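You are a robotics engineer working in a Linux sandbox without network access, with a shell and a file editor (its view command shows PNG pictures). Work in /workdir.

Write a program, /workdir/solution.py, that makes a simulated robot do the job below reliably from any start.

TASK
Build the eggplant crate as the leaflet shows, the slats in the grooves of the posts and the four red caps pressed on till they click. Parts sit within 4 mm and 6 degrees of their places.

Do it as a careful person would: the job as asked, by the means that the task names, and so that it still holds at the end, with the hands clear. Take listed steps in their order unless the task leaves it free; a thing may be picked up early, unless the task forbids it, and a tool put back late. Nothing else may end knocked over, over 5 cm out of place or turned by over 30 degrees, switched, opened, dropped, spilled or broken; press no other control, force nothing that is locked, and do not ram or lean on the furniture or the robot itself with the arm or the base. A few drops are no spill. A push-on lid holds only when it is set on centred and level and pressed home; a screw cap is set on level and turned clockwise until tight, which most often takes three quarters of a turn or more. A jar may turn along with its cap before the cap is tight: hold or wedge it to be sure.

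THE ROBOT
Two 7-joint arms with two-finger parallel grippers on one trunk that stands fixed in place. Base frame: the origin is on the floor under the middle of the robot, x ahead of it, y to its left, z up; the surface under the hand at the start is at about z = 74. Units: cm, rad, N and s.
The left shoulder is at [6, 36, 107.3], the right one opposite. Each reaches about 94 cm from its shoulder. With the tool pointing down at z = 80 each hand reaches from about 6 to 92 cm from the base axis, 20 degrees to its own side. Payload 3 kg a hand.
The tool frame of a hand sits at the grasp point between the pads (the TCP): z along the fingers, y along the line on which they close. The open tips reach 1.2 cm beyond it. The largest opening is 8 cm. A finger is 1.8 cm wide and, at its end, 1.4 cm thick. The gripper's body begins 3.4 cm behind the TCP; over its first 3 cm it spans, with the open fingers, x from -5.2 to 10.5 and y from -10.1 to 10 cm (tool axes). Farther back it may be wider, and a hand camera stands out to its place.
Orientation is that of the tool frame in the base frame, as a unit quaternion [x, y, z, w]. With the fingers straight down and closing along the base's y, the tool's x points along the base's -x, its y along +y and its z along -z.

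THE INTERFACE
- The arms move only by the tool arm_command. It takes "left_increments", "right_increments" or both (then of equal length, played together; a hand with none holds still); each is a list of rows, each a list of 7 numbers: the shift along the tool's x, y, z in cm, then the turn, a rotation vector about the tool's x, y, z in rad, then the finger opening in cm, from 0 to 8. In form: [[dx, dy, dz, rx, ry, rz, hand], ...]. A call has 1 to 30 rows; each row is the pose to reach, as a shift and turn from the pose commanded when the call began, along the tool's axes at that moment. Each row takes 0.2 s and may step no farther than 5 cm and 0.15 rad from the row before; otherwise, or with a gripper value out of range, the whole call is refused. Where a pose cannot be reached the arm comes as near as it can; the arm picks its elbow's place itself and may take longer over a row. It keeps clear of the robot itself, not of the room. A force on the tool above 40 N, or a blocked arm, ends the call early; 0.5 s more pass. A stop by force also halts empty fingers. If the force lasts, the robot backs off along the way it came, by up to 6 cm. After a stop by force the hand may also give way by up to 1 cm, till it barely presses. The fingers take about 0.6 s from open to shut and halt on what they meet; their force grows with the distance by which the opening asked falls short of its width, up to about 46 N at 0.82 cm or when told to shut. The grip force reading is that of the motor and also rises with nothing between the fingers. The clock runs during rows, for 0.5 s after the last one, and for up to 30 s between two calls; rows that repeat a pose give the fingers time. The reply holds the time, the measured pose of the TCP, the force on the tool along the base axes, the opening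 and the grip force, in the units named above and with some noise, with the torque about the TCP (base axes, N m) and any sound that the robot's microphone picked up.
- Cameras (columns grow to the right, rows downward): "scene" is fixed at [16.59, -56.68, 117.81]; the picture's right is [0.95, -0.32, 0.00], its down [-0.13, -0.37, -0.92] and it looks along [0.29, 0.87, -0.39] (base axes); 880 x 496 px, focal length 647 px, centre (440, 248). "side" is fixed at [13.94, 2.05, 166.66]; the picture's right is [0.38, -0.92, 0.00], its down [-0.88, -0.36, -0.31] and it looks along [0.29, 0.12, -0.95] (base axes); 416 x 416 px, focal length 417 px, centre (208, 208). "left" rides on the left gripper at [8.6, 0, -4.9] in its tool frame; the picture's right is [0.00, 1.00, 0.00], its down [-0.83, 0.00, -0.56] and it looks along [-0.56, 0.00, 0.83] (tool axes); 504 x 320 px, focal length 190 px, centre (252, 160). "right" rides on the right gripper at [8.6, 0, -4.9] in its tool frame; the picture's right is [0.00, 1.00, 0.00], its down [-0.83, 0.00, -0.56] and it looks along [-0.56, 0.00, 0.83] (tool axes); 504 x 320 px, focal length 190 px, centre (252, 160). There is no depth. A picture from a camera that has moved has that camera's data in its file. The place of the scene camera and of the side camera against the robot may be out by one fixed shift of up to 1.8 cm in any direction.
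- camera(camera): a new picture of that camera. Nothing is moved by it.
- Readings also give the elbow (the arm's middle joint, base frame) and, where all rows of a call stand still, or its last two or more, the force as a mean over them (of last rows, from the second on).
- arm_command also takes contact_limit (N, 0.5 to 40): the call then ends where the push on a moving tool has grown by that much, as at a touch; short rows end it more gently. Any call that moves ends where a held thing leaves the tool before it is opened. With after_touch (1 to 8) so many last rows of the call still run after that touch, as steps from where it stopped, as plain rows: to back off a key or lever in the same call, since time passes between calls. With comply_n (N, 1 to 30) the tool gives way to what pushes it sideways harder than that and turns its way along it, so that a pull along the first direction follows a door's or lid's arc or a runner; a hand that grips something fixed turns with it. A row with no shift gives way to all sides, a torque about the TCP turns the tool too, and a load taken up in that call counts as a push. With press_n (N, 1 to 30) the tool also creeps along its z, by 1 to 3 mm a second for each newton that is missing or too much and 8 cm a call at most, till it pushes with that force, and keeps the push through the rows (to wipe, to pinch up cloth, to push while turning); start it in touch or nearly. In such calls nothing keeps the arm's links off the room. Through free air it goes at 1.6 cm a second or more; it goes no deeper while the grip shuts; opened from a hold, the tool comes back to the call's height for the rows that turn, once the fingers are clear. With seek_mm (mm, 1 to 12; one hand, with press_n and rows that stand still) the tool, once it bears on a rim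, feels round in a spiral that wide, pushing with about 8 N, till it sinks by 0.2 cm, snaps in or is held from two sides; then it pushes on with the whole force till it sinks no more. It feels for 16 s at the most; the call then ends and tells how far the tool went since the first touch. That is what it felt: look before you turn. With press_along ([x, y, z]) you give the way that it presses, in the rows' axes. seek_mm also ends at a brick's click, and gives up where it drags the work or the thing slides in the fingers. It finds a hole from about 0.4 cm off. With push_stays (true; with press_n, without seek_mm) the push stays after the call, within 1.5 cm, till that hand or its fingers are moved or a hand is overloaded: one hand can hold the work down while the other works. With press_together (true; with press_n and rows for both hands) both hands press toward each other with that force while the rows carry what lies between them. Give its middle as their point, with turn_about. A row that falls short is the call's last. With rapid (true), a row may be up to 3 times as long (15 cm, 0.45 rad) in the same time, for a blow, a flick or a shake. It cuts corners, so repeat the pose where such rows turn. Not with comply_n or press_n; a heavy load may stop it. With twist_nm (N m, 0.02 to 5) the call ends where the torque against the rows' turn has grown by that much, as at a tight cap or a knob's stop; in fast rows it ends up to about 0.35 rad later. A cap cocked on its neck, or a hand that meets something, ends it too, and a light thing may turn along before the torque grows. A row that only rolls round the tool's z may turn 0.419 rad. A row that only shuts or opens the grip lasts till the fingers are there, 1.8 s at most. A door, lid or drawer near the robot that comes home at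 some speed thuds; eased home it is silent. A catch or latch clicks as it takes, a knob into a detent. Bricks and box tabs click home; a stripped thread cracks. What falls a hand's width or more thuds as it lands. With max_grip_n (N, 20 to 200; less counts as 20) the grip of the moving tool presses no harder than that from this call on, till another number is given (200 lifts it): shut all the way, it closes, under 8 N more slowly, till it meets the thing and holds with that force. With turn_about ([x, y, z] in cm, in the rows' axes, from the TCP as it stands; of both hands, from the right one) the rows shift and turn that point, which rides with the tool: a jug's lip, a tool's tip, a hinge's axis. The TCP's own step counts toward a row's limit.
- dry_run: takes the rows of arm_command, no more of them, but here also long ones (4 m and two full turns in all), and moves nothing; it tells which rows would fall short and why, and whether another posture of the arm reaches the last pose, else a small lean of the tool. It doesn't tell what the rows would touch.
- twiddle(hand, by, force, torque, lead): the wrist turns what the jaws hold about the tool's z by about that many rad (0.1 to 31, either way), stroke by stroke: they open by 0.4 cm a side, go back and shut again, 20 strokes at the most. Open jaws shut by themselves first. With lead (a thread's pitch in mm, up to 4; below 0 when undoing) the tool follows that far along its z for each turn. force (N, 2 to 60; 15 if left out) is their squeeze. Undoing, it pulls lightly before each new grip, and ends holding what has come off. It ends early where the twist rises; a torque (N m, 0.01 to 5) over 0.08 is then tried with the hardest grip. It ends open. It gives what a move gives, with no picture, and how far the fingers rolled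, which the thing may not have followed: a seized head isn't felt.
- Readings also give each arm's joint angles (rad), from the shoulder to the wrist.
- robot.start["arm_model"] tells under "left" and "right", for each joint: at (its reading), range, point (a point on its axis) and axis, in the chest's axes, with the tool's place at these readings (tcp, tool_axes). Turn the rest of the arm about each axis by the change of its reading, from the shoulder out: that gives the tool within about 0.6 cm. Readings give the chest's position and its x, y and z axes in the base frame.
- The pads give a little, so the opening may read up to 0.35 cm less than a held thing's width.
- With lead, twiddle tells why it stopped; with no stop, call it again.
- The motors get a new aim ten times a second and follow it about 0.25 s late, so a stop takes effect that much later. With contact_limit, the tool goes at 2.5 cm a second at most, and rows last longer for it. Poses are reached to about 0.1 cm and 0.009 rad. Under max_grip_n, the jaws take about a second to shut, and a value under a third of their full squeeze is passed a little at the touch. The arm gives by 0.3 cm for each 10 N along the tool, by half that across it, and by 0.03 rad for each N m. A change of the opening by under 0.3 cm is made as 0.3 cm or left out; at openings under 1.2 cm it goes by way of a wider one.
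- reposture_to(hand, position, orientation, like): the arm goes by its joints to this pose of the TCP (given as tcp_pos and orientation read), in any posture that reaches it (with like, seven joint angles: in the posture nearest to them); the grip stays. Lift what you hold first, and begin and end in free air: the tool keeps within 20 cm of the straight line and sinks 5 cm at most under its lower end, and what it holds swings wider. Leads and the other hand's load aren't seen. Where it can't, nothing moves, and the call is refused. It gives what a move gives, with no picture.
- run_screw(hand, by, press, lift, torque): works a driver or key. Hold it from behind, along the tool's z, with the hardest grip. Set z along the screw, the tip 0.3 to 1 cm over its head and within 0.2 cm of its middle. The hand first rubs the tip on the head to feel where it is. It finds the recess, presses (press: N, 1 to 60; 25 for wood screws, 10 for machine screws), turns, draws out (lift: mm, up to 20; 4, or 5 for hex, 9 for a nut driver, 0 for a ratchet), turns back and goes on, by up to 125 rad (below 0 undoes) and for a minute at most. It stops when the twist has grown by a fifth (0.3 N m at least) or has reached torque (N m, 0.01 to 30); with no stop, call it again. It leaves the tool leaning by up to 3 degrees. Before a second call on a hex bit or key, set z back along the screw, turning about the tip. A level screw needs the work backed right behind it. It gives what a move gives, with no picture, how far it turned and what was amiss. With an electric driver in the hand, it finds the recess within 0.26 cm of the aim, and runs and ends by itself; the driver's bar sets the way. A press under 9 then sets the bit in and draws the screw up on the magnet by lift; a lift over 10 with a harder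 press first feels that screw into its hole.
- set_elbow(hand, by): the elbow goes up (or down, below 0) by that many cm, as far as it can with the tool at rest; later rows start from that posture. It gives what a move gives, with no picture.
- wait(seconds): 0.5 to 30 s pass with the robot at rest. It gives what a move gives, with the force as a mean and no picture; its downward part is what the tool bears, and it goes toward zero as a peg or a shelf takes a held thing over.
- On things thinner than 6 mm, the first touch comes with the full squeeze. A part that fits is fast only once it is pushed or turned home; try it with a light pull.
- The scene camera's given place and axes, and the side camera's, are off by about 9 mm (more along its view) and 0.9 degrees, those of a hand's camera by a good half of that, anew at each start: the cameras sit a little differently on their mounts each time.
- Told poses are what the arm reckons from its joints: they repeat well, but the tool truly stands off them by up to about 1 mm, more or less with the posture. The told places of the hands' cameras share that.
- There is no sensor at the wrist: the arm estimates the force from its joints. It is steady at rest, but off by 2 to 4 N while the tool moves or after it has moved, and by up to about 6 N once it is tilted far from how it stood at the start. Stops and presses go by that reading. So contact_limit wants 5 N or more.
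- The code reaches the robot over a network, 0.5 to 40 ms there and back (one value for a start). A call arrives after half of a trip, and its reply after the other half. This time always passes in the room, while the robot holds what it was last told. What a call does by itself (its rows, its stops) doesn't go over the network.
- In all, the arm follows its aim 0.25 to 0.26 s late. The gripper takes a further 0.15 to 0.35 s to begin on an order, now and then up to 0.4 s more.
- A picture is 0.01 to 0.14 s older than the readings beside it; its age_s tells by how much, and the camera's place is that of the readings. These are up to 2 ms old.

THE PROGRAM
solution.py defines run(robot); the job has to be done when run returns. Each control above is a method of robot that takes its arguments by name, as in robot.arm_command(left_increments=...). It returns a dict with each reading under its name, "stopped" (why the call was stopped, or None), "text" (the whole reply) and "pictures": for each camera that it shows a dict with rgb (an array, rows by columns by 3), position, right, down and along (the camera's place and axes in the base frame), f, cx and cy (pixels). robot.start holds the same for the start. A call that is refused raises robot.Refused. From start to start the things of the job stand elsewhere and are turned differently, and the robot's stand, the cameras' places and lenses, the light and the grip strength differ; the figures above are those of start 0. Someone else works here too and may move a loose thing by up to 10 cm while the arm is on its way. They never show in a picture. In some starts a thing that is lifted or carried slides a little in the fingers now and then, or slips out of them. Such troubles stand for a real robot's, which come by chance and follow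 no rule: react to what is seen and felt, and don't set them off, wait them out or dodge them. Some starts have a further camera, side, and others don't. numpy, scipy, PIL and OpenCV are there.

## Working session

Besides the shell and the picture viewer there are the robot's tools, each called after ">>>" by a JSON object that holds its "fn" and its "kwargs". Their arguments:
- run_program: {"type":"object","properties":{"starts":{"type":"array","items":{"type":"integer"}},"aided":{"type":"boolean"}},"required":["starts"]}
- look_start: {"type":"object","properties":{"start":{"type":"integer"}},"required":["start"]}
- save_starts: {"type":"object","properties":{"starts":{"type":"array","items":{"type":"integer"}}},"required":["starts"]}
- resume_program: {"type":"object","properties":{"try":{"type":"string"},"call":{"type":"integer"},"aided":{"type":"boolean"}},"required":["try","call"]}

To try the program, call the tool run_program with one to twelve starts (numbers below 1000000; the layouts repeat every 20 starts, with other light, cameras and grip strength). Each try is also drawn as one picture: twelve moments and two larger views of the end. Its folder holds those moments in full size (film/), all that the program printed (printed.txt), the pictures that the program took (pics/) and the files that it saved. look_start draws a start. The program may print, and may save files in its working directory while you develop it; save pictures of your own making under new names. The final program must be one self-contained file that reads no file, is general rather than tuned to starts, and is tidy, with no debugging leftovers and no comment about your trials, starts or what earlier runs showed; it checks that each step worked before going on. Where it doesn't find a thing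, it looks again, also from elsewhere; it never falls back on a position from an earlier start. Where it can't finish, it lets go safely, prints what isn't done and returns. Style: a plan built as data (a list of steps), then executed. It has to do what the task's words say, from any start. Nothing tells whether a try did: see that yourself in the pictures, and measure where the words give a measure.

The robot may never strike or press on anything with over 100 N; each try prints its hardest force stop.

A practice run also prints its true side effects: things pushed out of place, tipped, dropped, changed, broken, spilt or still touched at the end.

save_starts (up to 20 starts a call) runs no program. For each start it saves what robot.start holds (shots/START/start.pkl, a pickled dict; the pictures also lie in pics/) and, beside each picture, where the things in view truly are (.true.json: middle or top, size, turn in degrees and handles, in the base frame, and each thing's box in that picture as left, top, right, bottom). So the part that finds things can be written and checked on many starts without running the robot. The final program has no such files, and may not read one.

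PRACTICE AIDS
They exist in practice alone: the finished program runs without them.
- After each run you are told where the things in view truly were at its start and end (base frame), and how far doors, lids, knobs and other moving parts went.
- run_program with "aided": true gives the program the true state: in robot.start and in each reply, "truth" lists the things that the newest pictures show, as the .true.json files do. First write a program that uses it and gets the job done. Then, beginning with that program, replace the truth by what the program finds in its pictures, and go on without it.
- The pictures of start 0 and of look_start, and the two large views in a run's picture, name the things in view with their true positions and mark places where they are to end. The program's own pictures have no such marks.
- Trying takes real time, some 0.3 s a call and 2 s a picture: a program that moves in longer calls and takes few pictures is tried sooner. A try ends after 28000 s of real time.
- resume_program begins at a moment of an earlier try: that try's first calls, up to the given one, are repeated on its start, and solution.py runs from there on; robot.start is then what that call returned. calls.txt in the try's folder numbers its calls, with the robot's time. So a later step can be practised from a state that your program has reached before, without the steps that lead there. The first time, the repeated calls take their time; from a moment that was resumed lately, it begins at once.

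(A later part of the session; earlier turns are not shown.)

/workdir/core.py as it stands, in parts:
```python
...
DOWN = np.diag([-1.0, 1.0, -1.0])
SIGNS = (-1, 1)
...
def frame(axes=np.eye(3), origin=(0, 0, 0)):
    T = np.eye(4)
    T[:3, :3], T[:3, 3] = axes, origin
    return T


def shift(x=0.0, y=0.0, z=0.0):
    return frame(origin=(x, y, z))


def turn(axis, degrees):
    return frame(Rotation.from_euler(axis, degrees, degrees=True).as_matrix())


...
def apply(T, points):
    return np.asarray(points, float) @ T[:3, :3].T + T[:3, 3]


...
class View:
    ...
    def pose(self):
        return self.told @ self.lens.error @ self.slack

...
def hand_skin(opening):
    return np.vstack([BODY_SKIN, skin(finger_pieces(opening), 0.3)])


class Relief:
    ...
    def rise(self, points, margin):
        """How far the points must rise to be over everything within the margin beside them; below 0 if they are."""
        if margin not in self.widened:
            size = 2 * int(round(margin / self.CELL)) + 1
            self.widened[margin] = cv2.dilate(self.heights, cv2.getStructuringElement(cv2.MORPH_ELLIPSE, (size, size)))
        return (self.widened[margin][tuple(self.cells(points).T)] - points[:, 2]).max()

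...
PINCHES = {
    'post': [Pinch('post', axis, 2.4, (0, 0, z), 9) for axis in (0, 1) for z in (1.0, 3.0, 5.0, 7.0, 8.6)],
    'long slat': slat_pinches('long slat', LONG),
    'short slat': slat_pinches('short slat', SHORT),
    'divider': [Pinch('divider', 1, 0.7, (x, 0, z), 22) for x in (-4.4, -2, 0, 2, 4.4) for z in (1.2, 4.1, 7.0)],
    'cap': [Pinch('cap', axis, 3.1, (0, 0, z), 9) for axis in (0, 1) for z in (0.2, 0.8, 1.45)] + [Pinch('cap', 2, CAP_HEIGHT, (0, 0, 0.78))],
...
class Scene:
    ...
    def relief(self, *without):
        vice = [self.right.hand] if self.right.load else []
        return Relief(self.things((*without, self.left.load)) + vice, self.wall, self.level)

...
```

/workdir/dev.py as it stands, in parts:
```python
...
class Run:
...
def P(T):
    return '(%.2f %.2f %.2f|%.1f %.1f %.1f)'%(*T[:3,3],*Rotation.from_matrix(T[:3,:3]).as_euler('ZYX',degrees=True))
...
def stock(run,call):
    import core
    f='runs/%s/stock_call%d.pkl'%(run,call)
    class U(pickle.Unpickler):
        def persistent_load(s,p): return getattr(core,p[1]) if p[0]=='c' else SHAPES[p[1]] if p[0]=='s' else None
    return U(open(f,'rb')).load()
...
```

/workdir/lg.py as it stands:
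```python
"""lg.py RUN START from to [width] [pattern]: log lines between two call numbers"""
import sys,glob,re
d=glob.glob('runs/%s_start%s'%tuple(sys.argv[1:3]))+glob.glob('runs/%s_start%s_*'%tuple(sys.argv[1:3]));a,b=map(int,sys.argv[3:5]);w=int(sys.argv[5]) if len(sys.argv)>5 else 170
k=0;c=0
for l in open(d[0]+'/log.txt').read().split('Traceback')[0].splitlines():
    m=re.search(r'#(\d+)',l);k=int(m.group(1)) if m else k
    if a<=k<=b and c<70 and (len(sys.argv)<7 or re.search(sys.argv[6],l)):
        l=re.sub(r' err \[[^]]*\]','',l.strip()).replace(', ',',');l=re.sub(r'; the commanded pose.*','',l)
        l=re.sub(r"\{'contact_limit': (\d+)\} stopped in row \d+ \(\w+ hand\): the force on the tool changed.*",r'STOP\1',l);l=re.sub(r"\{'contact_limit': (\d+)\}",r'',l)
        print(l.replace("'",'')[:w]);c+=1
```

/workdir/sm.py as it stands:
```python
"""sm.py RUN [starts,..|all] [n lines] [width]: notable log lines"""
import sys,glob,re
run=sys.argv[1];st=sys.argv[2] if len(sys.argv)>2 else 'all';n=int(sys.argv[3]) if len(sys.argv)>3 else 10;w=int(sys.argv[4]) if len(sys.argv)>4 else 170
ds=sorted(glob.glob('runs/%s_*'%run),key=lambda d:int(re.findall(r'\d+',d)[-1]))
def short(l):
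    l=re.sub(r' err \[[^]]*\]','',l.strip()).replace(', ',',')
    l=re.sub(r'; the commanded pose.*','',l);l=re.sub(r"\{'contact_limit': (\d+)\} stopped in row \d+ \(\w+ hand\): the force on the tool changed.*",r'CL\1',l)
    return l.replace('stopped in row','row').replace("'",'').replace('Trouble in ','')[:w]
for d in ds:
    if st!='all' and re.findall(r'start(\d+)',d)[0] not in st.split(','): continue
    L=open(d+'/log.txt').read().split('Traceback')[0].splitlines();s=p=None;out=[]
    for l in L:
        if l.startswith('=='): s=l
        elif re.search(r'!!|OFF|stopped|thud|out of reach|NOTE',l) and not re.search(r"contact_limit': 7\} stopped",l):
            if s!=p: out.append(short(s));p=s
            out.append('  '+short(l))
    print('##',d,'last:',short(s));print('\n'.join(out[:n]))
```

View /workdir/v/a.png

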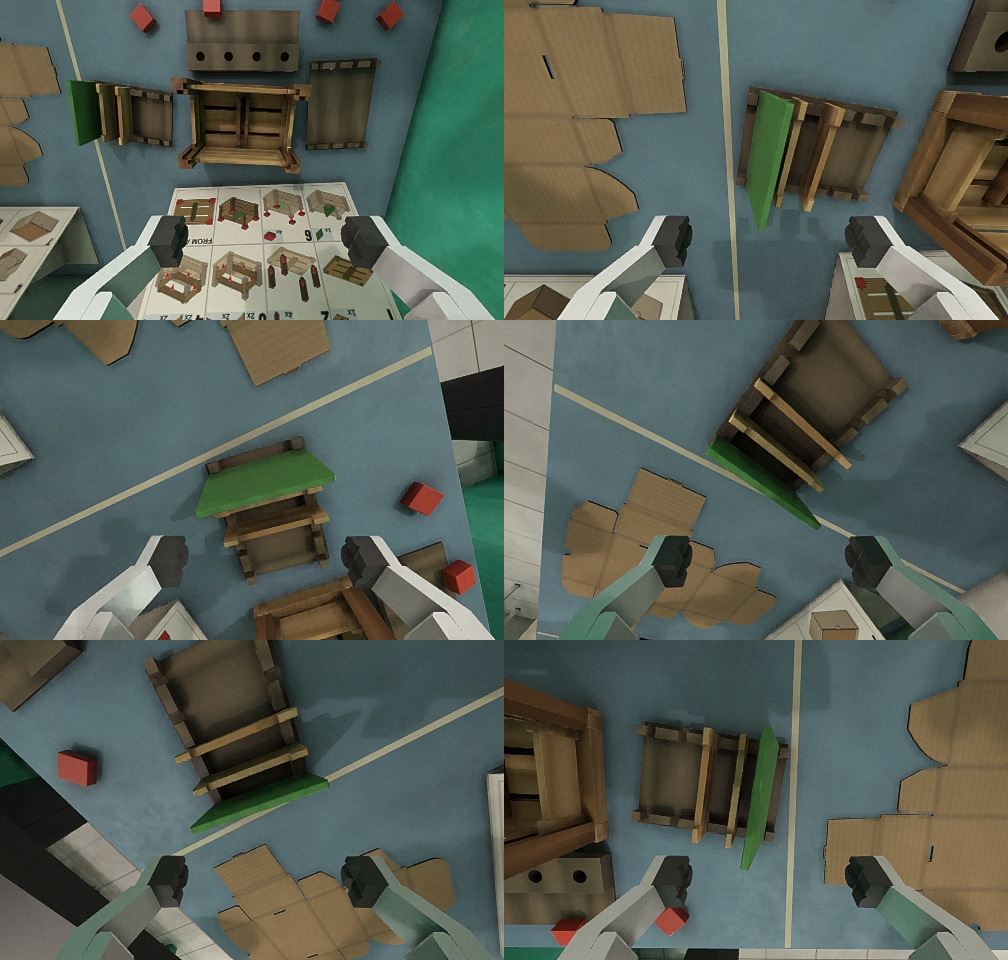

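```bash
cd /workdir; cat parts/e_arm.py
```

```text
# ------------------------------------------------------------------ room to move

def skin(pieces, spacing):
    """Points all over the surface of convex pieces."""
    points = []
    for piece in pieces:
        for a, b, c in piece[ConvexHull(piece).simplices]:
            n = int(np.linalg.norm([b - a, c - a, c - b], axis=1).max() / spacing * 1.5) + 1
            u, v = np.array([(i, j) for i in range(n + 1) for j in range(n + 1 - i)]).T / n
            points.append(a + np.outer(u, b - a) + np.outer(v, c - a))
    points = np.vstack(points)
    return np.vstack([*pieces, points[np.unique(np.round(points / spacing), axis=0, return_index=True)[1]]])


BODY_SKIN = np.vstack([skin(HAND_BODY[:4], 0.5), skin(HAND_BODY[4:], 1.2)])


@lru_cache(maxsize=None)
def hand_skin(opening):
    return np.vstack([BODY_SKIN, skin(finger_pieces(opening), 0.3)])


class Relief:
    """The heights of the table and of what stands on it, and the wall beside it."""
    CELL, ORIGIN, SIZE = 0.125, np.array([5.0, -55.0]), (880, 1080)

    def __init__(self, things, wall, level=TABLE):
        self.wall, self.widened = wall, {}
        self.heights = np.full(self.SIZE, level, np.float32)
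        for thing in things:
            for piece, planes in zip(thing.shape.pieces, thing.shape.faces):
                self.add(apply(thing.pose, piece), planes @ inv(thing.pose))

    def cells(self, points):
        return np.clip(np.round((points[:, :2] - self.ORIGIN) / self.CELL).astype(int), 0, np.subtract(self.SIZE, 1))

    def add(self, corners, planes):
        cells = self.cells(corners)
        low, high = cells.min(0), cells.max(0) + 1
        inside = np.zeros(high - low, np.uint8)
        cv2.fillConvexPoly(inside, cv2.convexHull((cells - low)[:, ::-1].astype(np.int32)), 1)
        x, y = (self.ORIGIN[k] + self.CELL * np.arange(low[k], high[k]) for k in (0, 1))
        top = np.full(inside.shape, corners[:, 2].max())
        for a, b, c, d in planes[planes[:, 2] > 0.45]:
            top = np.minimum(top, -(d + a * x[:, None] + b * y) / c)
        patch = self.heights[low[0]:high[0], low[1]:high[1]]
        np.maximum(patch, top * inside, out=patch, casting='unsafe')

    def rise(self, points, margin):
        """How far the points must rise to be over everything within the margin beside them; below 0 if they are."""
        if margin not in self.widened:
            size = 2 * int(round(margin / self.CELL)) + 1
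            self.widened[margin] = cv2.dilate(self.heights, cv2.getStructuringElement(cv2.MORPH_ELLIPSE, (size, size)))
        return (self.widened[margin][tuple(self.cells(points).T)] - points[:, 2]).max()

    def buries(self, thing):
        """Whether something lies on top of the thing."""
        own = cv2.erode(Relief([thing], self.wall).heights, np.ones((3, 3)))
        return ((own > TABLE) & (self.heights > own + 0.3)).sum() > 30

    def free_spots(self, radius, edge, count=3):
        """Places on the table with this much room, far from all that is tall, where the left hand works with ease."""
        low, tall = (distance_transform_edt(self.heights[::4, ::4] < TABLE + z) * 4 * self.CELL for z in (0.1, 4))
        grid = self.ORIGIN + 4 * self.CELL * np.moveaxis(np.indices(low.shape), 0, -1)
        to_wall = self.wall[2] - grid @ self.wall[:2]
        room = np.minimum.reduce([low, to_wall, WORK_WIDTH - to_wall, grid[..., 0] - edge])
        merit = np.minimum(room - radius, 3) + np.minimum(np.minimum(tall, to_wall), 13)
        merit -= 0.5 * np.maximum(abs(np.linalg.norm(grid - (6, 36), axis=2) - 52) - 14, 0) + 100 * (room < radius)
        for _ in range(count):
            spot = grid[np.unravel_index(merit.argmax(), merit.shape)]
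            if merit.max() > -10:
                yield spot
            merit[np.linalg.norm(grid - spot, axis=2) < 6] = -100

    def wall_gap(self, points):
        return (self.wall[2] - points[:, :2] @ self.wall[:2]).min()


# ------------------------------------------------------------------ the arms

class Trouble(Exception):
    """A step did not go as planned."""


def tool_pose(x, y, z, yaw=0.0, pitch=0.0, roll=0.0):
    """Fingers down; at yaw 0 they close along y, with the camera toward the robot. Pitch raises the camera's side."""
    return frame(Rotation.from_euler('ZYX', (yaw, pitch, roll), degrees=True).as_matrix() @ DOWN, (x, y, z))


def raised(T, by):
    return shift(z=by) @ T


def coordinates(T):
    """A tool's position, its turn about the upright, and its lean as a level rotation vector."""
    axis = np.cross(-UP, T[:3, 2])
    lean = unit(axis) * np.arctan2(np.linalg.norm(axis), -T[2, 2])
    return np.r_[T[:3, 3], yaw_of(Rotation.from_rotvec(-lean).as_matrix() @ T[:3, :3] @ DOWN), np.degrees(lean[:2])]


def pose_at(c):
    return frame(Rotation.from_rotvec((*c[4:], 0), degrees=True).as_matrix(), c[:3]) @ tool_pose(0, 0, 0, c[3])


def spaced(stops, step):
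    """Coordinates on straight lines through the stops, no more than step and 8 degrees apart."""
    moves = np.diff(stops, axis=0)
    rows = np.maximum(np.linalg.norm(moves[:, :3], axis=1) / step, (abs(moves[:, 3]) + np.linalg.norm(moves[:, 4:], axis=1)) / 8)
    rows = np.r_[0, np.cumsum(rows + 1e-6)]
    marks = np.linspace(0, rows[-1], int(rows[-1]) + 2)
    return np.array([np.interp(marks, rows, column) for column in np.transpose(stops)]).T


def line(start, goal, step=4.0):
    a, b = coordinates(start), coordinates(goal)
    b[3] = a[3] + wrap(b[3] - a[3])
    return [pose_at(c) for c in spaced([a, b], step)[1:]]


def arch(heights):
    """The lowest arch over a row of heights."""
    k = np.arange(len(heights))
    corners = sorted(i for i in ConvexHull(np.c_[[*k, 0, k[-1]], [*heights, 0, 0]]).vertices if i < len(k))
    return np.interp(k, corners, np.take(heights, corners))


class Chain:
    """An arm's joints, to foresee how they will follow the tool."""

    def __init__(self, start, side):
        model, chest = start['arm_model'][side], frame(np.transpose(start['chest axes']), start['chest position'])
        self.zero, (self.low, self.high) = np.array(model['at']), np.transpose(model['range'])
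        self.points, self.axes = apply(chest, model['point']), unit(model['axis'] @ chest[:3, :3].T)
        self.tool = chest @ frame(np.transpose(model['tool_axes']), model['tcp'])

    def stand(self, joints):
        """The tool's pose, the elbow's place, and how the tool shifts (m) and turns with each joint."""
        T, points, axes = np.eye(4), [], []
        for R, point, axis in zip(Rotation.from_rotvec(self.axes * (joints - self.zero)[:, None]).as_matrix(), self.points, self.axes):
            points.append(apply(T, point))
            axes.append(T[:3, :3] @ axis)
            T = T @ frame(R, point - R @ point)
        T = T @ self.tool
        return T, points[3], np.c_[np.cross(axes, T[:3, 3] - points) / 100, axes].T

    def reach(self, joints, goal):
        """The nearest joint angles that bring the tool to the goal."""
        for _ in range(2):
            T, _, slopes = self.stand(joints)
            miss = np.r_[(goal - T)[:3, 3] / 100, untwist(goal @ inv(T))[3:]]
            joints = joints + slopes.T @ np.linalg.solve(slopes @ slopes.T + 1e-5 * np.eye(6), miss)
        return joints

    def elbow_room(self, joints, wall):
        """1 or more with the elbow well clear of the wall and the trunk, 0 near either."""
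        elbow = self.stand(joints)[1]
        return min((wall[2] - elbow[:2] @ wall[:2] - 12.2) / 3, (abs(elbow[1]) + max(elbow[0], 0) - 18) / 5)

    def comfort(self, joints, wall):
        """1 or more in an easy posture, 0 near a joint's end, with the wrist straight, or without room for the elbow."""
        return min((np.minimum(joints - self.low, self.high - joints).min() - 0.04) / 0.2, (joints[3] - 0.55) / 0.2,
                   (abs(joints[5]) - 0.08) / 0.2, self.elbow_room(joints, wall))

    def least_comfort(self, joints, poses, wall):
        """The least comfort on the way through the poses, not counting the way out of an awkward start."""
        start, least = self.comfort(joints, wall), 1.0
        for T in poses:
            joints = self.reach(joints, T)
            now = self.comfort(joints, wall)
            start = max(start, min(now, 1.0))
            least = min(least, now if now < start - 0.1 or T is poses[-1] else 1.0)
            if least < 0:
                break
        return least

    def swings(self, joints, wall):
        """Ways to swing the elbow with the tool at rest, as lists of postures, the shortest first."""
        yield []
        (tool, start, slopes), least, ways = self.stand(joints), min(self.elbow_room(joints, wall), 0.2), []
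        for way in np.outer(SIGNS, np.linalg.svd(slopes)[2][-1]):
            now, mark, postures = joints, start, []
            for _ in range(26):
                now = self.reach(now + 0.15 * way, tool)
                _, elbow, slopes = self.stand(now)
                free = np.linalg.svd(slopes)[2][-1]
                way = free * np.sign(free @ way)
                if (np.clip(now, self.low, self.high) != now).any() or self.elbow_room(now, wall) < least or len(postures) > 7:
                    break
                if np.linalg.norm(elbow - mark) > 3.5:
                    mark, postures = elbow, postures + [now]
                    ways += [postures] * (len(postures) in (1, 2, 4, 6, 8))
        yield from sorted(ways, key=len)


Route = namedtuple('Route', 'lift swing poses')


class Arm:
    UPPER_ARM, FOREARM, WRIST_DROP, WRIST_OFFSET = 32.66, 39.28, 20.7, 8.8

    def __init__(self, robot, side):
        self.robot, self.side, self.sign = robot, side, 1 if side == 'left' else -1
        self.chain, self.lens = Chain(robot.start, side), Lens()
        self.load, self.hold, self.other = None, np.eye(4), None
        self.read(robot.start)
        self.aim, self.opening, self.heard, self.trail = self.pose, min(self.width, 8.0), '', []

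    def read(self, reply):
        self.reply, self.width = reply, reply[self.side + '_grip_width']
        self.elbow, self.joints = np.array(reply[self.side + '_elbow']), np.array(reply[self.side + '_joint angles'])
        self.pose = frame(Rotation.from_quat(reply[self.side + '_orientation']).as_matrix(), reply[self.side + '_tcp_pos'])
        self.carry()
        if self.load and ('left the tool' in reply['text'] or self.width < 0.3):
            lost, self.load, self.aim = self.load, None, self.pose
            raise Trouble(f'the {lost.kind} slipped out of the fingers')

    def carry(self):
        if self.load:
            self.load.pose = self.pose @ self.hold

    @property
    def hand(self):
        return Thing('hand', self.pose, hand_shape(round(self.width, 1)))

    @property
    def downward(self):
        return (-self.aim[2, :3]).tolist()

    def look(self):
        view = View(self.robot.camera(camera=self.side)['pictures'][self.side], self.lens, self.width, self.other.hand)
        self.pose = view.tool
        self.carry()
        return view

    def ease(self, T):
        """A quick guess at how well the arm gets to this pose with its elbow up: 1 with ease, 0 at its limit."""
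        z = T[:3, 2]
        hub = T[:3, 3] - self.WRIST_DROP * z - self.chain.points[0]
        forearm = hub * (1, 1, 0)
        for _ in range(3):
            outward = unit(forearm - (forearm @ z) * z)
            wrist = hub - self.WRIST_OFFSET * outward
            reach, way = np.linalg.norm(wrist), unit(wrist)
            dip = np.arccos(np.clip((reach ** 2 + self.FOREARM ** 2 - self.UPPER_ARM ** 2) / (2 * reach * self.FOREARM), -1, 1)) + 0.21
            forearm = way * np.cos(dip) - unit(UP - way[2] * way) * np.sin(dip)
        low, high = self.chain.low[6], self.chain.high[6]
        roll = self.sign * np.arctan2(-outward @ T[:3, 1], -outward @ T[:3, 0])
        spare = (high - low) / 2 - abs((roll - (low + high) / 2 + np.pi) % (2 * np.pi) - np.pi)
        return min((reach - 22.0) / 4, (70.5 - reach) / 4, (np.arccos(forearm @ z) - 0.2) / 0.3, (spare - 0.2) / 0.5, 1.0)

    def rows(self, poses):
        return {self.side + '_increments': [[*map(float, untwist(inv(self.aim) @ T)), float(self.opening)] for T in poses]}

    def allows(self, poses):
        """Whether the robot itself sees nothing against these poses."""
        return 'every row is in reach' in self.robot.dry_run(**self.rows(poses[::-1 - len(poses) // 30][::-1]))['text']

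    def move(self, poses, opening=None, **options):
        """Goes through the poses. False if the arm stopped short."""
        self.opening, self.heard = self.opening if opening is None else opening, ''
        poses = list(poses) + [poses[-1]] * 2
        while poses:
            count = 28 if len(poses) > 30 else 30
            batch, poses = poses[:count], poses[count:]
            self.read(self.robot.arm_command(**self.rows(batch), **options))
            self.trail += [self.aim] + batch[:np.argmin([sum(apart(T, self.pose)) for T in batch])]
            self.heard += ' '.join(text for text in self.reply['text'].splitlines() if text.startswith('heard'))
            distance, angle = apart(batch[-1], self.pose)
            short = self.reply['stopped'] or 'out of reach' in self.reply['text']
            self.aim = self.pose if short or (not poses and (distance > 0.3 or angle > 1.0)) else batch[-1]
            if short:
                return False
        return True

    def go(self, goal, step=4.0, **options):
        return self.move(line(self.aim, goal, step), **options)

    def retrace(self):
        """Goes back, with open fingers, to where its trail began, unless it holds something."""
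        if self.load:
            return
        stops = [self.aim] + self.trail[::-1]
        poses = [T for a, b in zip(stops, stops[1:]) if sum(apart(a, b)) > 0.01 for T in line(a, b, 4.5)]
        arrived = not poses or self.move(poses, 8)
        self.trail = [] if arrived else stops[:np.argmin([sum(apart(T, self.pose)) for T in stops]):-1]
        if not arrived:
            raise Trouble(f'the {self.side} hand stopped on its way back')

    def swing(self, tool, postures):
        """Swings the elbow through the postures, as far as the robot will, with the tool at rest."""
        position, orientation = tool[:3, 3].tolist(), Rotation.from_matrix(tool[:3, :3]).as_quat().tolist()
        with suppress(self.robot.Refused):
            for joints in postures:
                self.read(self.robot.reposture_to(hand=self.side, position=position, orientation=orientation, like=joints.tolist()))
                self.aim = self.pose
                if self.reply['stopped']:
                    raise Trouble(f'the {self.side} elbow stopped on its way')

    def true_to(self, goal):
        """The pose to ask for so that the tool, lagging as it does now, ends at the goal."""
        return goal @ inv(self.pose) @ self.aim

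    def grip(self, opening):
        self.move([self.aim] * 3, opening)

    def outline(self, opening):
        """Points on the hand and on its load, which may slide down a little, in the tool frame."""
        if self.load:
            load = apply(self.hold, self.load.shape.points)
            return np.vstack([hand_skin(round(self.width, 1)), load, load + (0, 0, 0.9)])
        return hand_skin(round(max(opening, self.width), 1))

    def gap_to_other(self, poses, opening):
        """How near this hand comes to the other hand, or to its forearm, at these poses."""
        other, points = self.other, self.outline(opening)[::7]
        points = np.vstack([apply(T, points) for T in poses])
        hand = cKDTree(apply(other.pose, other.outline(other.width)[::3])).query(points, distance_upper_bound=6)[0]
        forearm = cKDTree(np.linspace(apply(other.pose, (0, 0, -self.WRIST_DROP)), other.elbow, 20)).query(points)[0]
        return min(hand.min(), forearm.min() - 9)

    def paths(self, goal, ways):
        """Coordinates from here to the goal by each of the ways (lists of x, y), turning early or late and either way round."""
        a, b = coordinates(self.aim), coordinates(goal)
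        angle = wrap(b[3] - a[3])
        for stops, (begin, end), by in itertools.product(ways, ((0, 1), (0.3, 1), (0, 0.6), (0.45, 0.55)), (angle, angle - 360 * np.sign(angle))):
            if self.chain.low[6] - 1.5 < self.joints[6] + self.sign * np.radians(by) < self.chain.high[6] + 1.5:
                corners = np.array([a[:2], *stops, b[:2]])
                along = np.r_[0, np.cumsum(np.linalg.norm(np.diff(corners, axis=0), axis=1) + 1e-3)]
                marks = np.union1d(along / along[-1], (begin, end))
                places = [np.interp(marks * along[-1], along, column) for column in corners.T] + [a[2] + marks * (b[2] - a[2])]
                turns = a[3:] + np.outer(ramp(marks, begin, end), np.r_[by, b[4:] - a[4:]])
                yield spaced(np.c_[np.transpose(places), turns], 1.5)

    def route(self, goal, relief, opening, may_swing=True, ways=(), onward=0.0, berth=None):
        """A route to the goal, just over everything, from which the arm can go onward down; berth: room to leave the other hand."""
        points, step = self.outline(opening), 2.0 if self.load else 3.5
        gap = min(1.0, *(relief.wall_gap(apply(T, points)) - 0.1 for T in (self.aim, goal)))
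        best = (0.0, None)
        for path in self.paths(goal, [*ways, [], [(48, 20 * self.sign)]]):
            outlines = [apply(pose_at(c), points) for c in path]
            if min(relief.wall_gap(outline) for outline in outlines) < gap:
                continue
            path[:, 2] = arch([c[2] + max(relief.rise(outline, 1.5) + 1.5, 0) for c, outline in zip(path, outlines)])
            top, *poses = (pose_at(c) for c in spaced(path, step))
            lift = line(self.aim, top, step) + [top]
            poses += [poses[-1]] + line(poses[-1], goal, step)
            if berth and self.gap_to_other([raised(T, height) for T in poses for height in (0, 5)], opening) < berth:
                break
            joints = self.joints
            for T in lift:
                joints = self.chain.reach(joints, T)
            for swing in self.chain.swings(joints, relief.wall) if may_swing else [[]]:
                comfort = self.chain.least_comfort([joints, *swing][-1], poses + line(goal, raised(goal, -onward)), relief.wall)
                if comfort > best[0] and (swing or self.allows(lift + poses)):
                    best = comfort + 0.15, Route(lift, swing, poses)
                if best[0] > 0.75:
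                    break
            if best[0] > 0.4:
                break
        return best[1]

    def follow(self, poses, opening):
        """Goes through the poses, and a little way back if it is stopped."""
        if not self.move(poses, opening):
            self.go(poses[max(np.argmin([sum(apart(T, self.pose)) for T in poses]) - 3, 0)], 2.0)
            raise Trouble(f'the {self.side} hand stopped on its way')

    def get_to(self, goal, relief, opening=None, **wishes):
        """Goes to the goal if there is a route. After a swing of the elbow it plans anew from the posture that it truly has."""
        opening = self.opening if opening is None else opening
        route = self.route(goal, relief, opening, **wishes)
        for _ in range(2):
            if route and route.swing:
                self.follow(route.lift, opening)
                self.swing(route.lift[-1], route.swing)
                route = self.route(goal, relief, opening, False, **wishes) or self.route(goal, relief, opening, **wishes)
        if route is None or route.swing:
            return False
        self.follow(route.lift + route.poses, opening)
        return True

    def travel(self, goal, relief, opening=None, **wishes):
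        """Goes to the goal, if need be by way of a pose in the open."""
        for detour in (None, tool_pose(52, 18 * self.sign, 104, -45 * self.sign, 10)):
            if (detour is None or self.get_to(detour, relief, opening)) and self.get_to(goal, relief, opening, **wishes):
                return
        raise Trouble(f'the {self.side} hand has no free way')
```

```bash
cd /workdir; cat > t50.py <<'E'
from dev import *
j=stock('022_start77',547)
part=d=[p for p in j.parts if p.kind=='divider'][0];relief=j.relief()
print(P(d.pose),j.level,d.middle)
for pinch in PINCHES['divider'][6:9]:
  for side in SIGNS:
    point, axis = apply(part.pose, pinch.point), part.pose[:3, :3] @ pinch.axis * side
    slope, yaw = np.degrees(np.arcsin(axis[2].clip(-1, 1))), np.degrees(np.arctan2(-axis[0], axis[1]))
    rolls = {round(slope - np.clip(slope, -less, less)) for less in (0, 8, 20, 50)}
    for roll in rolls:
        axes = turn('z', yaw) @ turn('x', roll) @ frame(DOWN)
        off = np.degrees(np.arccos(min(axes[:3, 1] @ axis, 1)))
        print(pinch.point,side,roll,'%.1f'%off,[round(relief.rise(apply(shift(*point) @ axes, hand_skin(round(0.7+e,1))), 0.25),2) for e in (1.3,2.2,3.2)])
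E
python t50.py 2>&1 | tail -30
```

```text
(56.56 -15.25 74.83|171.4 -0.2 11.2) 74.0 [ 56.68873458 -14.46546334  78.85343419]
[0.  0.  1.2] -1 0 11.2 [np.float64(8.14), np.float64(8.11), np.float64(8.01)]
[0.  0.  1.2] -1 -3 8.2 [np.float64(8.21), np.float64(8.19), np.float64(8.11)]
[0.  0.  1.2] -1 -11 0.2 [np.float64(8.42), np.float64(8.41), np.float64(8.42)]
[0.  0.  1.2] 1 3 8.2 [np.float64(8.21), np.float64(8.19), np.float64(8.11)]
[0.  0.  1.2] 1 0 11.2 [np.float64(8.14), np.float64(8.11), np.float64(8.01)]
[0.  0.  1.2] 1 11 0.2 [np.float64(8.42), np.float64(8.42), np.float64(8.41)]
[0.  0.  4.1] -1 0 11.2 [np.float64(5.29), np.float64(5.29), np.float64(1.04)]
[0.  0.  4.1] -1 -3 8.2 [np.float64(5.29), np.float64(5.24), np.float64(1.22)]
[0.  0.  4.1] -1 -11 0.2 [np.float64(5.47), np.float64(5.45), np.float64(1.66)]
[0.  0.  4.1] 1 3 8.2 [np.float64(5.29), np.float64(5.24), np.float64(1.22)]
[0.  0.  4.1] 1 0 11.2 [np.float64(5.29), np.float64(5.29), np.float64(1.04)]
[0.  0.  4.1] 1 11 0.2 [np.float64(5.46), np.float64(5.46), np.float64(1.66)]
[0. 0. 7.] -1 0 11.2 [np.float64(2.45), np.float64(2.45), np.float64(2.45)]
[0. 0. 7.] -1 -3 8.2 [np.float64(2.39), np.float64(2.37), np.float64(2.34)]
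[0. 0. 7.] -1 -11 0.2 [np.float64(2.49), np.float64(2.15), np.float64(1.52)]
[0. 0. 7.] 1 3 8.2 [np.float64(2.39), np.float64(2.37), np.float64(2.34)]
[0. 0. 7.] 1 0 11.2 [np.float64(2.45), np.float64(2.45), np.float64(2.45)]
[0. 0. 7.] 1 11 0.2 [np.float64(2.49), np.float64(2.15), np.float64(1.39)]
```

```bash
cd /workdir; python sm.py 022 76 30 220 2>&1 | head -40; cat runs/022_start76/printed.txt | head -20
```

```text
## runs/022_start76 last: == clear_hands #981 t 1859
== fit_part (short slat,1,0) #194 t 479
  !! fit_part the short slat slipped out of the fingers
== take_stock #203 t 491
  truth #207 OFF short slat [55.7,0.2,76.0] d[-5.6,4.7,-1.0] tilt 91
  NOTE stock: missing [] astray [(short slat,[55.6,0.1,76.1],89)]
== fit_part (short slat,1,0) #241 t 574
  NOTE   choose 7.3 right hand w3.4 rough shallow short slat (54.58 2.08 76.08|28.1 9.9 89.4) at [53,-1,78,28,0,0] put [47,9,100,-90,-10,-1] open 4.7 3.5s
  #268 l (53.32 -1.19 77.24|28.7 0.1 0.0) w 4.67 F [-0.4,-0.8,0.7] ey 19 CL8
== hand_over right hand  #271 t 609
  NOTE   choose 2.3 (short slat,1,0) w0.7   short slat (47.06 6.61 96.88|-90.1 0.3 -0.1) at [47,9,99,-90,10,0] put [60,28,78,1,0,10] open 2.0 0.8s
== fit_part (short slat,1,1) #390 t 862
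  NOTE drop short slat row 2 of 38
  !! fit_part the short slat slipped out of the fingers
== take_stock #399 t 874
  truth #403 OFF short slat [62.8,-7.3,77.0] d[1.3,-1.1,-7.4] tilt 11
  NOTE stock: missing [] astray [(short slat,[62.7,-7.3,77.0],169)]
== fit_part (short slat,1,1) #437 t 929
  NOTE   choose 4.1 rack w0.7   short slat (62.51 -6.94 79.20|33.5 0.0 168.6) at [66,-5,78,-138,-2,-2] put [65,-2,78,-146,1,-1] open 2.9 1.9s
  truth #448 LOAD d[0.03,0.04,0.02] tilt 1/179.5; OFF divider [62.2,-12.9,78.9] d[0.9,-0.2,0.0] tilt 5
  truth #471 LOAD d[-0.04,0.02,-0.01] tilt 0/0.5; OFF divider [62.9,-12.5,78.9] d[0.6,0.6,0.0] tilt 2
== fit_part (divider,) #479 t 1015
  !! fit_part the divider is not where it was
== take_stock #483 t 1020
  NOTE stock: missing [] astray [(divider,[62.9,-12.5,78.9],2)]
== fit_part (divider,) #521 t 1069
  NOTE   choose 1.6 (divider,) w0.7   divider (62.79 -12.62 74.79|-130.3 -1.8 0.1) at [64,-11,82,50,-8,6] put [65,19,83,1,0,8] open 2.0 0.7s
== fit_part (cap,-1,1) #596 t 1201
  #617 l (57.23 9.40 87.22|-89.8 16.8 -0.0) w 3.05 F [0.9,-1.2,1.3] ey 28 CL9
== fit_part (cap,1,-1) #639 t 1344
  NOTE drop cap row 2 of 24
Mishap: the short slat slipped out of the fingers
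Mishap: the short slat slipped out of the fingers
Mishap: the divider is not where it was
Mishap: the cap slipped out of the fingers
Mishap: no cap can be brought to its place
Mishap: no cap can be brought to its place
Mishap: no cap can be brought to its place
Mishap: no cap can be brought to its place
Mishap: no cap can be brought to its place
Mishap: no cap can be brought to its place
Mishap: no cap can be brought to its place
Mishap: no cap can be brought to its place
Not done: cap
time 1869
```

```bash
cd /workdir; python sm.py 022 66 40 200 2>&1 | head -44; cat runs/022_start66/printed.txt | head -20
```

```text
## runs/022_start66 last: == clear_hands #1107 t 2049
== survey #0 t 0
  truth #34 OFF corner cap [29.0,14.7,75.1] d[-0.0,0.1,0.4] tilt 13
== fit_part (short slat,-1,0) #171 t 454
  #187 l (52.51 4.81 79.26|6.5 4.9 0.1) w 0.62 F [0.31,0.45,3.06] ey 24 CL9
== fit_part (long slat,-1,1) #221 t 578
  NOTE drop long slat row 3 of 18
  !! fit_part the long slat slipped out of the fingers
== take_stock #230 t 589
  truth #234 OFF long slat [50.6,32.4,76.5] d[-0.5,1.2,-11.5] tilt 2
  NOTE stock: missing [] astray [(cap,[29.1,14.6,75.1],14),(long slat,[50.6,32.3,76.5],178)]
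== fit_part (long slat,-1,1) #281 t 657
  NOTE   choose 1.6 (long slat,-1,1) w0.7   long slat (50.68 32.29 78.71|161.0 -2.0 -179.9) at [52,32,77,-11,2,10] put [60,14,83,-84,8,1] open 2.0 0.5s
== fit_part (cap,-1,-1) #411 t 914
  NOTE   choose 1.7 table w3.1   cap (29.24 14.61 74.34|84.5 -1.8 -13.8) at [29,15,76,-5,2,20] put [32,-12,76,0,0,34] open 4.4 6.8s
== take_stock #429 t 948
  NOTE stock: missing [] astray []
  #495 l (60.49 5.63 87.09|5.8 3.9 -0.0) w 3.04 F [1.1,1.8,3.8] ey 14 CL9
  #496 l (60.67 5.49 86.48|6.1 4.5 0.5) w 3.04 F [1.41,0.47,8.17] ey 14 {press_n: 12,seek_mm: 3,press_along: [-0.06808399973993888,0.0005241231689447016,0.9976794546718478]} the left tool went since the
== fit_part (cap,1,-1) #521 t 1097
  #541 l (58.73 24.37 86.55|-83.4 15.5 0.1) w 3.04 F [-0.13,0.84,8.13] ey 24 CL9
== fit_part (cap,1,1) #546 t 1158
  NOTE drop cap row 5 of 16
  !! fit_part the cap slipped out of the fingers
== take_stock #555 t 1172
  #556 l (39.06 30.49 90.71|22.3 24.3 0.1) w 0.0 F [1.7,-0.9,0.1] ey 42  the left forearm leant on something,up to 22 N | row 6 (left hand): the arm was blocked (forearm on something outside)
  !! take_stock the left elbow stopped on its way
  !! recover the left elbow stopped on its way
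== take_stock #558 t 1176
  #559 l (38.74 30.35 92.32|22.1 24.3 1.1) w 8.0 F [0.6,0.3,0.3] ey 41  the left forearm leant on something,up to 55 N | row 3 (left hand): the arm was blocked (forearm on something outside)
  truth #562 OFF corner cap [37.4,32.3,75.5] d[-1.6,1.8,-9.8] tilt 90
  #566 l (41.92 26.48 93.24|30.1 12.3 -1.7) w 8.0 F [0.8,1.8,0.5] ey 41  the left forearm leant on something,up to 47 N | row 9 (left hand): the arm was blocked (forearm on something outside)
  !! take_stock the left hand stopped on its way
  !! recover the left hand stopped on its way
== take_stock #567 t 1187
  #568 l (42.18 26.10 94.27|11.9 10.2 -1.1) w 8.0 F [0.9,0.5,0.9] ey 42  the left forearm leant on something,up to 18 N | row 3 (left hand): the arm was blocked (forearm on something outside)
  NOTE stock: missing [] astray [(cap,[37.4,32.2,75.5],91)]
== fit_part (cap,1,1) #601 t 1240
  NOTE   choose 7.2 (cap,1,1) w3.1   cap (36.62 32.44 75.54|-9.8 -89.4 172.2) at [38,32,76,170,3,20] put [46,23,86,-173,8,-70] open 4.4 1.5s
  #621 l (46.26 23.16 87.04|-173.1 70.6 -0.2) w 3.16 F [0.9,-0.9,0.3] ey 30 CL9
  #634 l (46.24 23.22 86.96|-172.4 70.7 0.6) w 3.16 F [1.7,-2.8,0.6] ey 30 CL9
Mishap: the long slat slipped out of the fingers
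Mishap: the cap slipped out of the fingers
Mishap: the left elbow stopped on its way
Mishap: the left hand stopped on its way
Mishap: the cap does not go in
time 2055
```

```bash
cd /workdir; python lg.py 022 66 546 570 230 '#|==|!!' 2>&1 | grep -v "fit #" | head -40; cat > t51.py <<'E'
from dev import *
R=Run('022_start66')
for k in range(547,570):
    n,kw,r=R.tape[k-1]
    if n in('arm_command','reposture_to') : print(k,n,len(kw.get('left_increments',[])),r['left_elbow'],np.round(r['left_joint angles'],2).tolist(),np.round(kw.get('like',[]),2).tolist())
print(R.snaps[max(R.snaps)]['wall'])
E
python t51.py; cat t46.py
```

```text
== fit_part (cap,1,1) #546 t 1158
#547 r (41.77 -41.93 105.90|50.0 -10.0 0.3) w 8.0 F [1.39,-0.98,0.09] ey -34
#549 l (33.64 35.85 80.74|34.4 24.9 -0.0) w 4.64 F [0.5,0.83,0.22] ey 33
#551 l (33.68 36.02 75.72|34.4 24.9 -0.0) w 4.64 F [1.26,0.22,1.4] ey 27 
#552 l (33.67 36.02 75.72|34.4 24.9 -0.0) w 3.04 F [1.34,0.21,1.39] ey 27
#553 l (33.63 36.04 78.18|34.4 24.9 -0.0) w 3.04 F [1.94,0.84,1.77] ey 29
!! Trouble in fit_part the cap slipped out of the fingers
== recover #555 t 1172
== take_stock #555 t 1172
#556 l (39.06 30.49 90.71|22.3 24.3 0.1) w 0.0 F [1.7,-0.9,0.1] ey 42  the left forearm leant on something,up to 22 N | stopped in row 6 (left hand): the arm was blocked (forearm on something outside)
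#557 l (39.03 30.34 90.93|22.1 24.4 0.3) w 8.0 F [1.6,0.37,0.03] ey 42  the left forearm leant on something,up to 40 N
!! Trouble in take_stock the left elbow stopped on its way
!! Trouble in recover the left elbow stopped on its way
== recover #558 t 1176
== take_stock #558 t 1176
#559 l (38.74 30.35 92.32|22.1 24.3 1.1) w 8.0 F [0.6,0.3,0.3] ey 41  the left forearm leant on something,up to 55 N | stopped in row 3 (left hand): the arm was blocked (forearm on something outside)
#561 l (42.30 25.69 93.37|0.0 10.1 0.0) w 8.0 F [0.87,1.0,0.65] ey 41
truth #562 OFF corner cap [37.4,32.3,75.5] d[-1.6,1.8,-9.8] tilt 90
#563 l (42.30 25.69 93.37|0.0 10.1 0.0) w 8.0 F [0.92,1.18,0.55] ey 41
#566 l (41.92 26.48 93.24|30.1 12.3 -1.7) w 8.0 F [0.8,1.8,0.5] ey 41  the left forearm leant on something,up to 47 N | stopped in row 9 (left hand): the arm was blocked (forearm on something outside)
#567 l (42.25 26.09 93.41|11.9 10.0 -1.3) w 8.0 F [0.83,-1.15,-0.1] ey 42
!! Trouble in take_stock the left hand stopped on its way
!! Trouble in recover the left hand stopped on its way
== recover #567 t 1187
== take_stock #567 t 1187
#568 l (42.18 26.10 94.27|11.9 10.2 -1.1) w 8.0 F [0.9,0.5,0.9] ey 42  the left forearm leant on something,up to 18 N | stopped in row 3 (left hand): the arm was blocked (forearm on something outside)
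#570 l (42.75 24.12 93.44|0.0 9.8 0.0) w 8.0 F [1.48,0.44,0.37] ey 40  the left forearm leant on something,up to 8 N
547 arm_command 0 [19.4, 25.42, 135.11] [-2.14, -0.34, 2.41, 2.18, -0.04, 0.82, -1.15] []
549 arm_command 26 [16.29, 33.3, 138.21] [-2.18, -0.11, 2.16, 2.83, 0.51, 0.7, 0.09] []
551 arm_command 13 [22.09, 26.79, 134.2] [-2.32, -0.39, 2.4, 2.74, 0.9, 0.7, -0.2] []
552 arm_command 5 [22.09, 26.79, 134.2] [-2.32, -0.39, 2.4, 2.74, 0.9, 0.7, -0.2] []
553 arm_command 7 [19.51, 28.92, 136.2] [-2.23, -0.28, 2.27, 2.78, 0.76, 0.7, -0.09] []
555 arm_command 8 [14.09, 35.51, 138.9] [-1.98, 0.01, 2.06, 2.67, 0.24, 0.87, 0.28] []
556 arm_command 7 [10.49, 41.91, 139.09] [-2.1, 0.23, 2.15, 2.66, 0.0, 0.99, 0.49] []
557 arm_command 4 [10.41, 41.99, 139.11] [-2.1, 0.24, 2.16, 2.66, -0.0, 1.0, 0.5] []
558 reposture_to 0 [10.41, 40.71, 139.3] [-2.21, 0.2, 2.27, 2.66, 0.04, 1.0, 0.46] [-2.5, 0.16, 2.57, 2.66, 0.12, 1.0, 0.39]
559 arm_command 7 [9.1, 40.9, 139.4] [-2.32, 0.23, 2.39, 2.66, 0.03, 1.04, 0.48] []
561 arm_command 11 [9.41, 40.89, 139.41] [-2.16, 0.26, 2.4, 2.65, -0.17, 0.86, 0.39] []
563 arm_command 4 [9.41, 40.89, 139.41] [-2.16, 0.26, 2.4, 2.65, -0.17, 0.86, 0.39] []
564 reposture_to 0 [8.8, 38.58, 139.7] [-2.41, 0.22, 2.66, 2.66, -0.07, 0.85, 0.32] [-2.56, 0.21, 2.81, 2.66, -0.03, 0.85, 0.28]
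566 arm_command 17 [8.2, 41.1, 139.51] [-2.31, 0.27, 2.49, 2.7, 0.0, 0.81, 0.74] []
567 arm_command 5 [8.79, 41.6, 139.4] [-2.2, 0.28, 2.4, 2.68, -0.12, 0.83, 0.54] []
568 arm_command 7 [8.29, 42.18, 139.3] [-2.2, 0.31, 2.41, 2.67, -0.14, 0.86, 0.56] []
[-1.66533454e-16  1.00000000e+00  5.30876013e+01]
from dev import *
for d in sorted(glob.glob('runs/01[4-9]*_start*')+glob.glob('runs/02*_start*')):
    try: start,tape=pickle.load(open(d+'/tape.pkl','rb'));sn=pickle.load(open(d+'/snaps.pkl','rb'))
    except Exception: continue
    if not sn: continue
    wall=sn[max(sn)]['wall'];low=[];last=-99;sw=0
    for k,(n,kw,r) in enumerate(tape):
        if n=='reposture_to': last=k;sw+=tape[k-1][0]!=n
        if n in('arm_command','reposture_to'):
            gap=wall[2]-np.dot(r['left_elbow'][:2],wall[:2]);lean='leant' in r['text']
            if gap<13 or lean: low.append('#%d %.1f%s%s'%(k+1,gap,'S'*(k-last<3),'!'*lean))
    print(d[5:],'wall %.0f'%wall[2],'swings',sw,' '.join(low[:9]))
```

```bash
cd /workdir; python lg.py 022 76 639 660 230 '#|==|!!|NOTE' 2>&1 | grep -v "fit #" | head -24; grep -n "leant" runs/02*/log.txt | cut -c1-200 | head
```

```text
== fit_part (cap,1,-1) #639 t 1344
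#640 r (41.85 -42.06 106.05|49.9 -10.1 0.2) w 7.99 F [-0.47,-0.47,0.56] ey -65
#642 l (42.16 19.58 81.12|14.9 16.9 -2.5) w 4.64 F [1.12,0.4,0.9] ey 32
#644 l (42.31 19.55 76.00|13.7 16.7 -2.2) w 4.64 F [-0.35,0.58,2.23] ey 31 
#645 l (42.31 19.55 75.99|13.7 16.7 -2.2) w 3.05 F [-0.3,0.49,2.26] ey 31
#646 l (42.37 19.54 78.55|13.7 16.7 -2.2) w 3.05 F [-1.21,-1.31,-1.38] ey 31
NOTE drop cap row 2 of 24
!! Trouble in fit_part the cap slipped out of the fingers
== recover #648 t 1356
== take_stock #648 t 1356
#649 l (44.94 23.75 87.59|11.9 17.5 -1.3) w 0.0 F [-0.7,0.04,0.57] ey 34  heard: thud
#651 l (41.93 23.71 93.36|-0.1 10.1 -0.0) w 7.99 F [-0.65,0.26,0.32] ey 34
#654 l (44.93 23.73 93.64|65.0 20.2 0.5) w 7.99 F [-0.41,-0.12,-0.86] ey 35
#657 l (42.76 27.70 93.05|-60.0 5.3 -0.3) w 7.99 F [-1.08,-1.03,0.12] ey 35
#660 l (46.56 26.36 93.40|-120.1 9.9 -0.4) w 7.99 F [-2.18,0.14,0.1] ey 35
runs/020_start3/log.txt:580:  #573 l (38.02 32.64 92.34|45.2 15.2 -2.0) err [-0.27, -0.46, 0.06] w 8.0 F [-1.1, -1.1, -2.2] ey 47  the left forearm leant on something, up to 31 N | stopped in row 11 (
runs/020_start3/log.txt:585:  #574 l (37.99 32.73 92.72|45.1 15.0 -1.9) err [-0.03, 0.09, -5.62] w 8.0 F [-0.4, -0.8, -1.7] ey 46  the left forearm leant on something, up to 42 N | stopped in row 2 (l
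runs/020_start3/log.txt:587:  #578 l (37.85 32.71 92.71|42.9 14.4 -2.0) err [2.88, 0.07, -0.68] w 8.0 F [-1.0, -0.4, -0.7] ey 46  the left forearm leant on something, up to 27 N | stopped in row 3 (le
runs/020_start3/log.txt:592:  #579 l (37.83 32.68 94.05|42.9 14.3 -1.9) err [-0.02, -0.03, -4.66] w 8.0 F [-1.3, -0.5, -1.9] ey 47  the left forearm leant on something, up to 24 N | stopped in row 3 (
runs/020_start3/log.txt:593:  #580 l (37.83 32.68 94.05|42.9 14.3 -1.9) err [0.0, 0.0, 0.0] w 8.0 F [-1.31, -0.58, -1.95] ey 47  the left forearm leant on something, up to 7 N
runs/020_start3/log.txt:594:  #583 l (37.84 32.67 94.03|42.8 14.3 -1.9) err [3.04, -0.04, 0.64] w 8.0 F [-1.3, -0.2, -1.8] ey 47  the left forearm leant on something, up to 11 N | stopped in row 2 (le
runs/020_start41/log.txt:464:  #376 l (40.23 15.35 92.03|-99.9 2.0 1.4) err [-12.84, -8.56, 1.83] w 0.69 F [0.4, 0.0, 0.1] ey 43  the left forearm leant on something, up to 43 N | stopped in row 17 (l
runs/020_start41/log.txt:467:  #377 l (40.20 15.35 92.76|-99.9 2.0 1.4) err [-0.03, 0.0, -2.27] w 0.69 F [0.7, 0.2, -0.9] ey 43  the left forearm leant on something, up to 17 N | stopped in row 3 (lef
runs/020_start41/log.txt:468:  #379 l (43.55 -11.87 80.80|176.3 15.1 0.2) err [0.04, 0.01, 0.0] w 0.69 F [-0.17, 0.27, 0.0] ey 12  the left forearm leant on something, up to 5 N
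runs/020_start45/log.txt:464:  #386 l (45.30 31.73 87.84|-85.7 -6.3 0.5) err [1.13, -8.63, 6.34] w 3.0 F [-0.7, 0.5, 1.8] ey 46  the left forearm leant on something, up to 41 N | stopped in row 6 (lef
```

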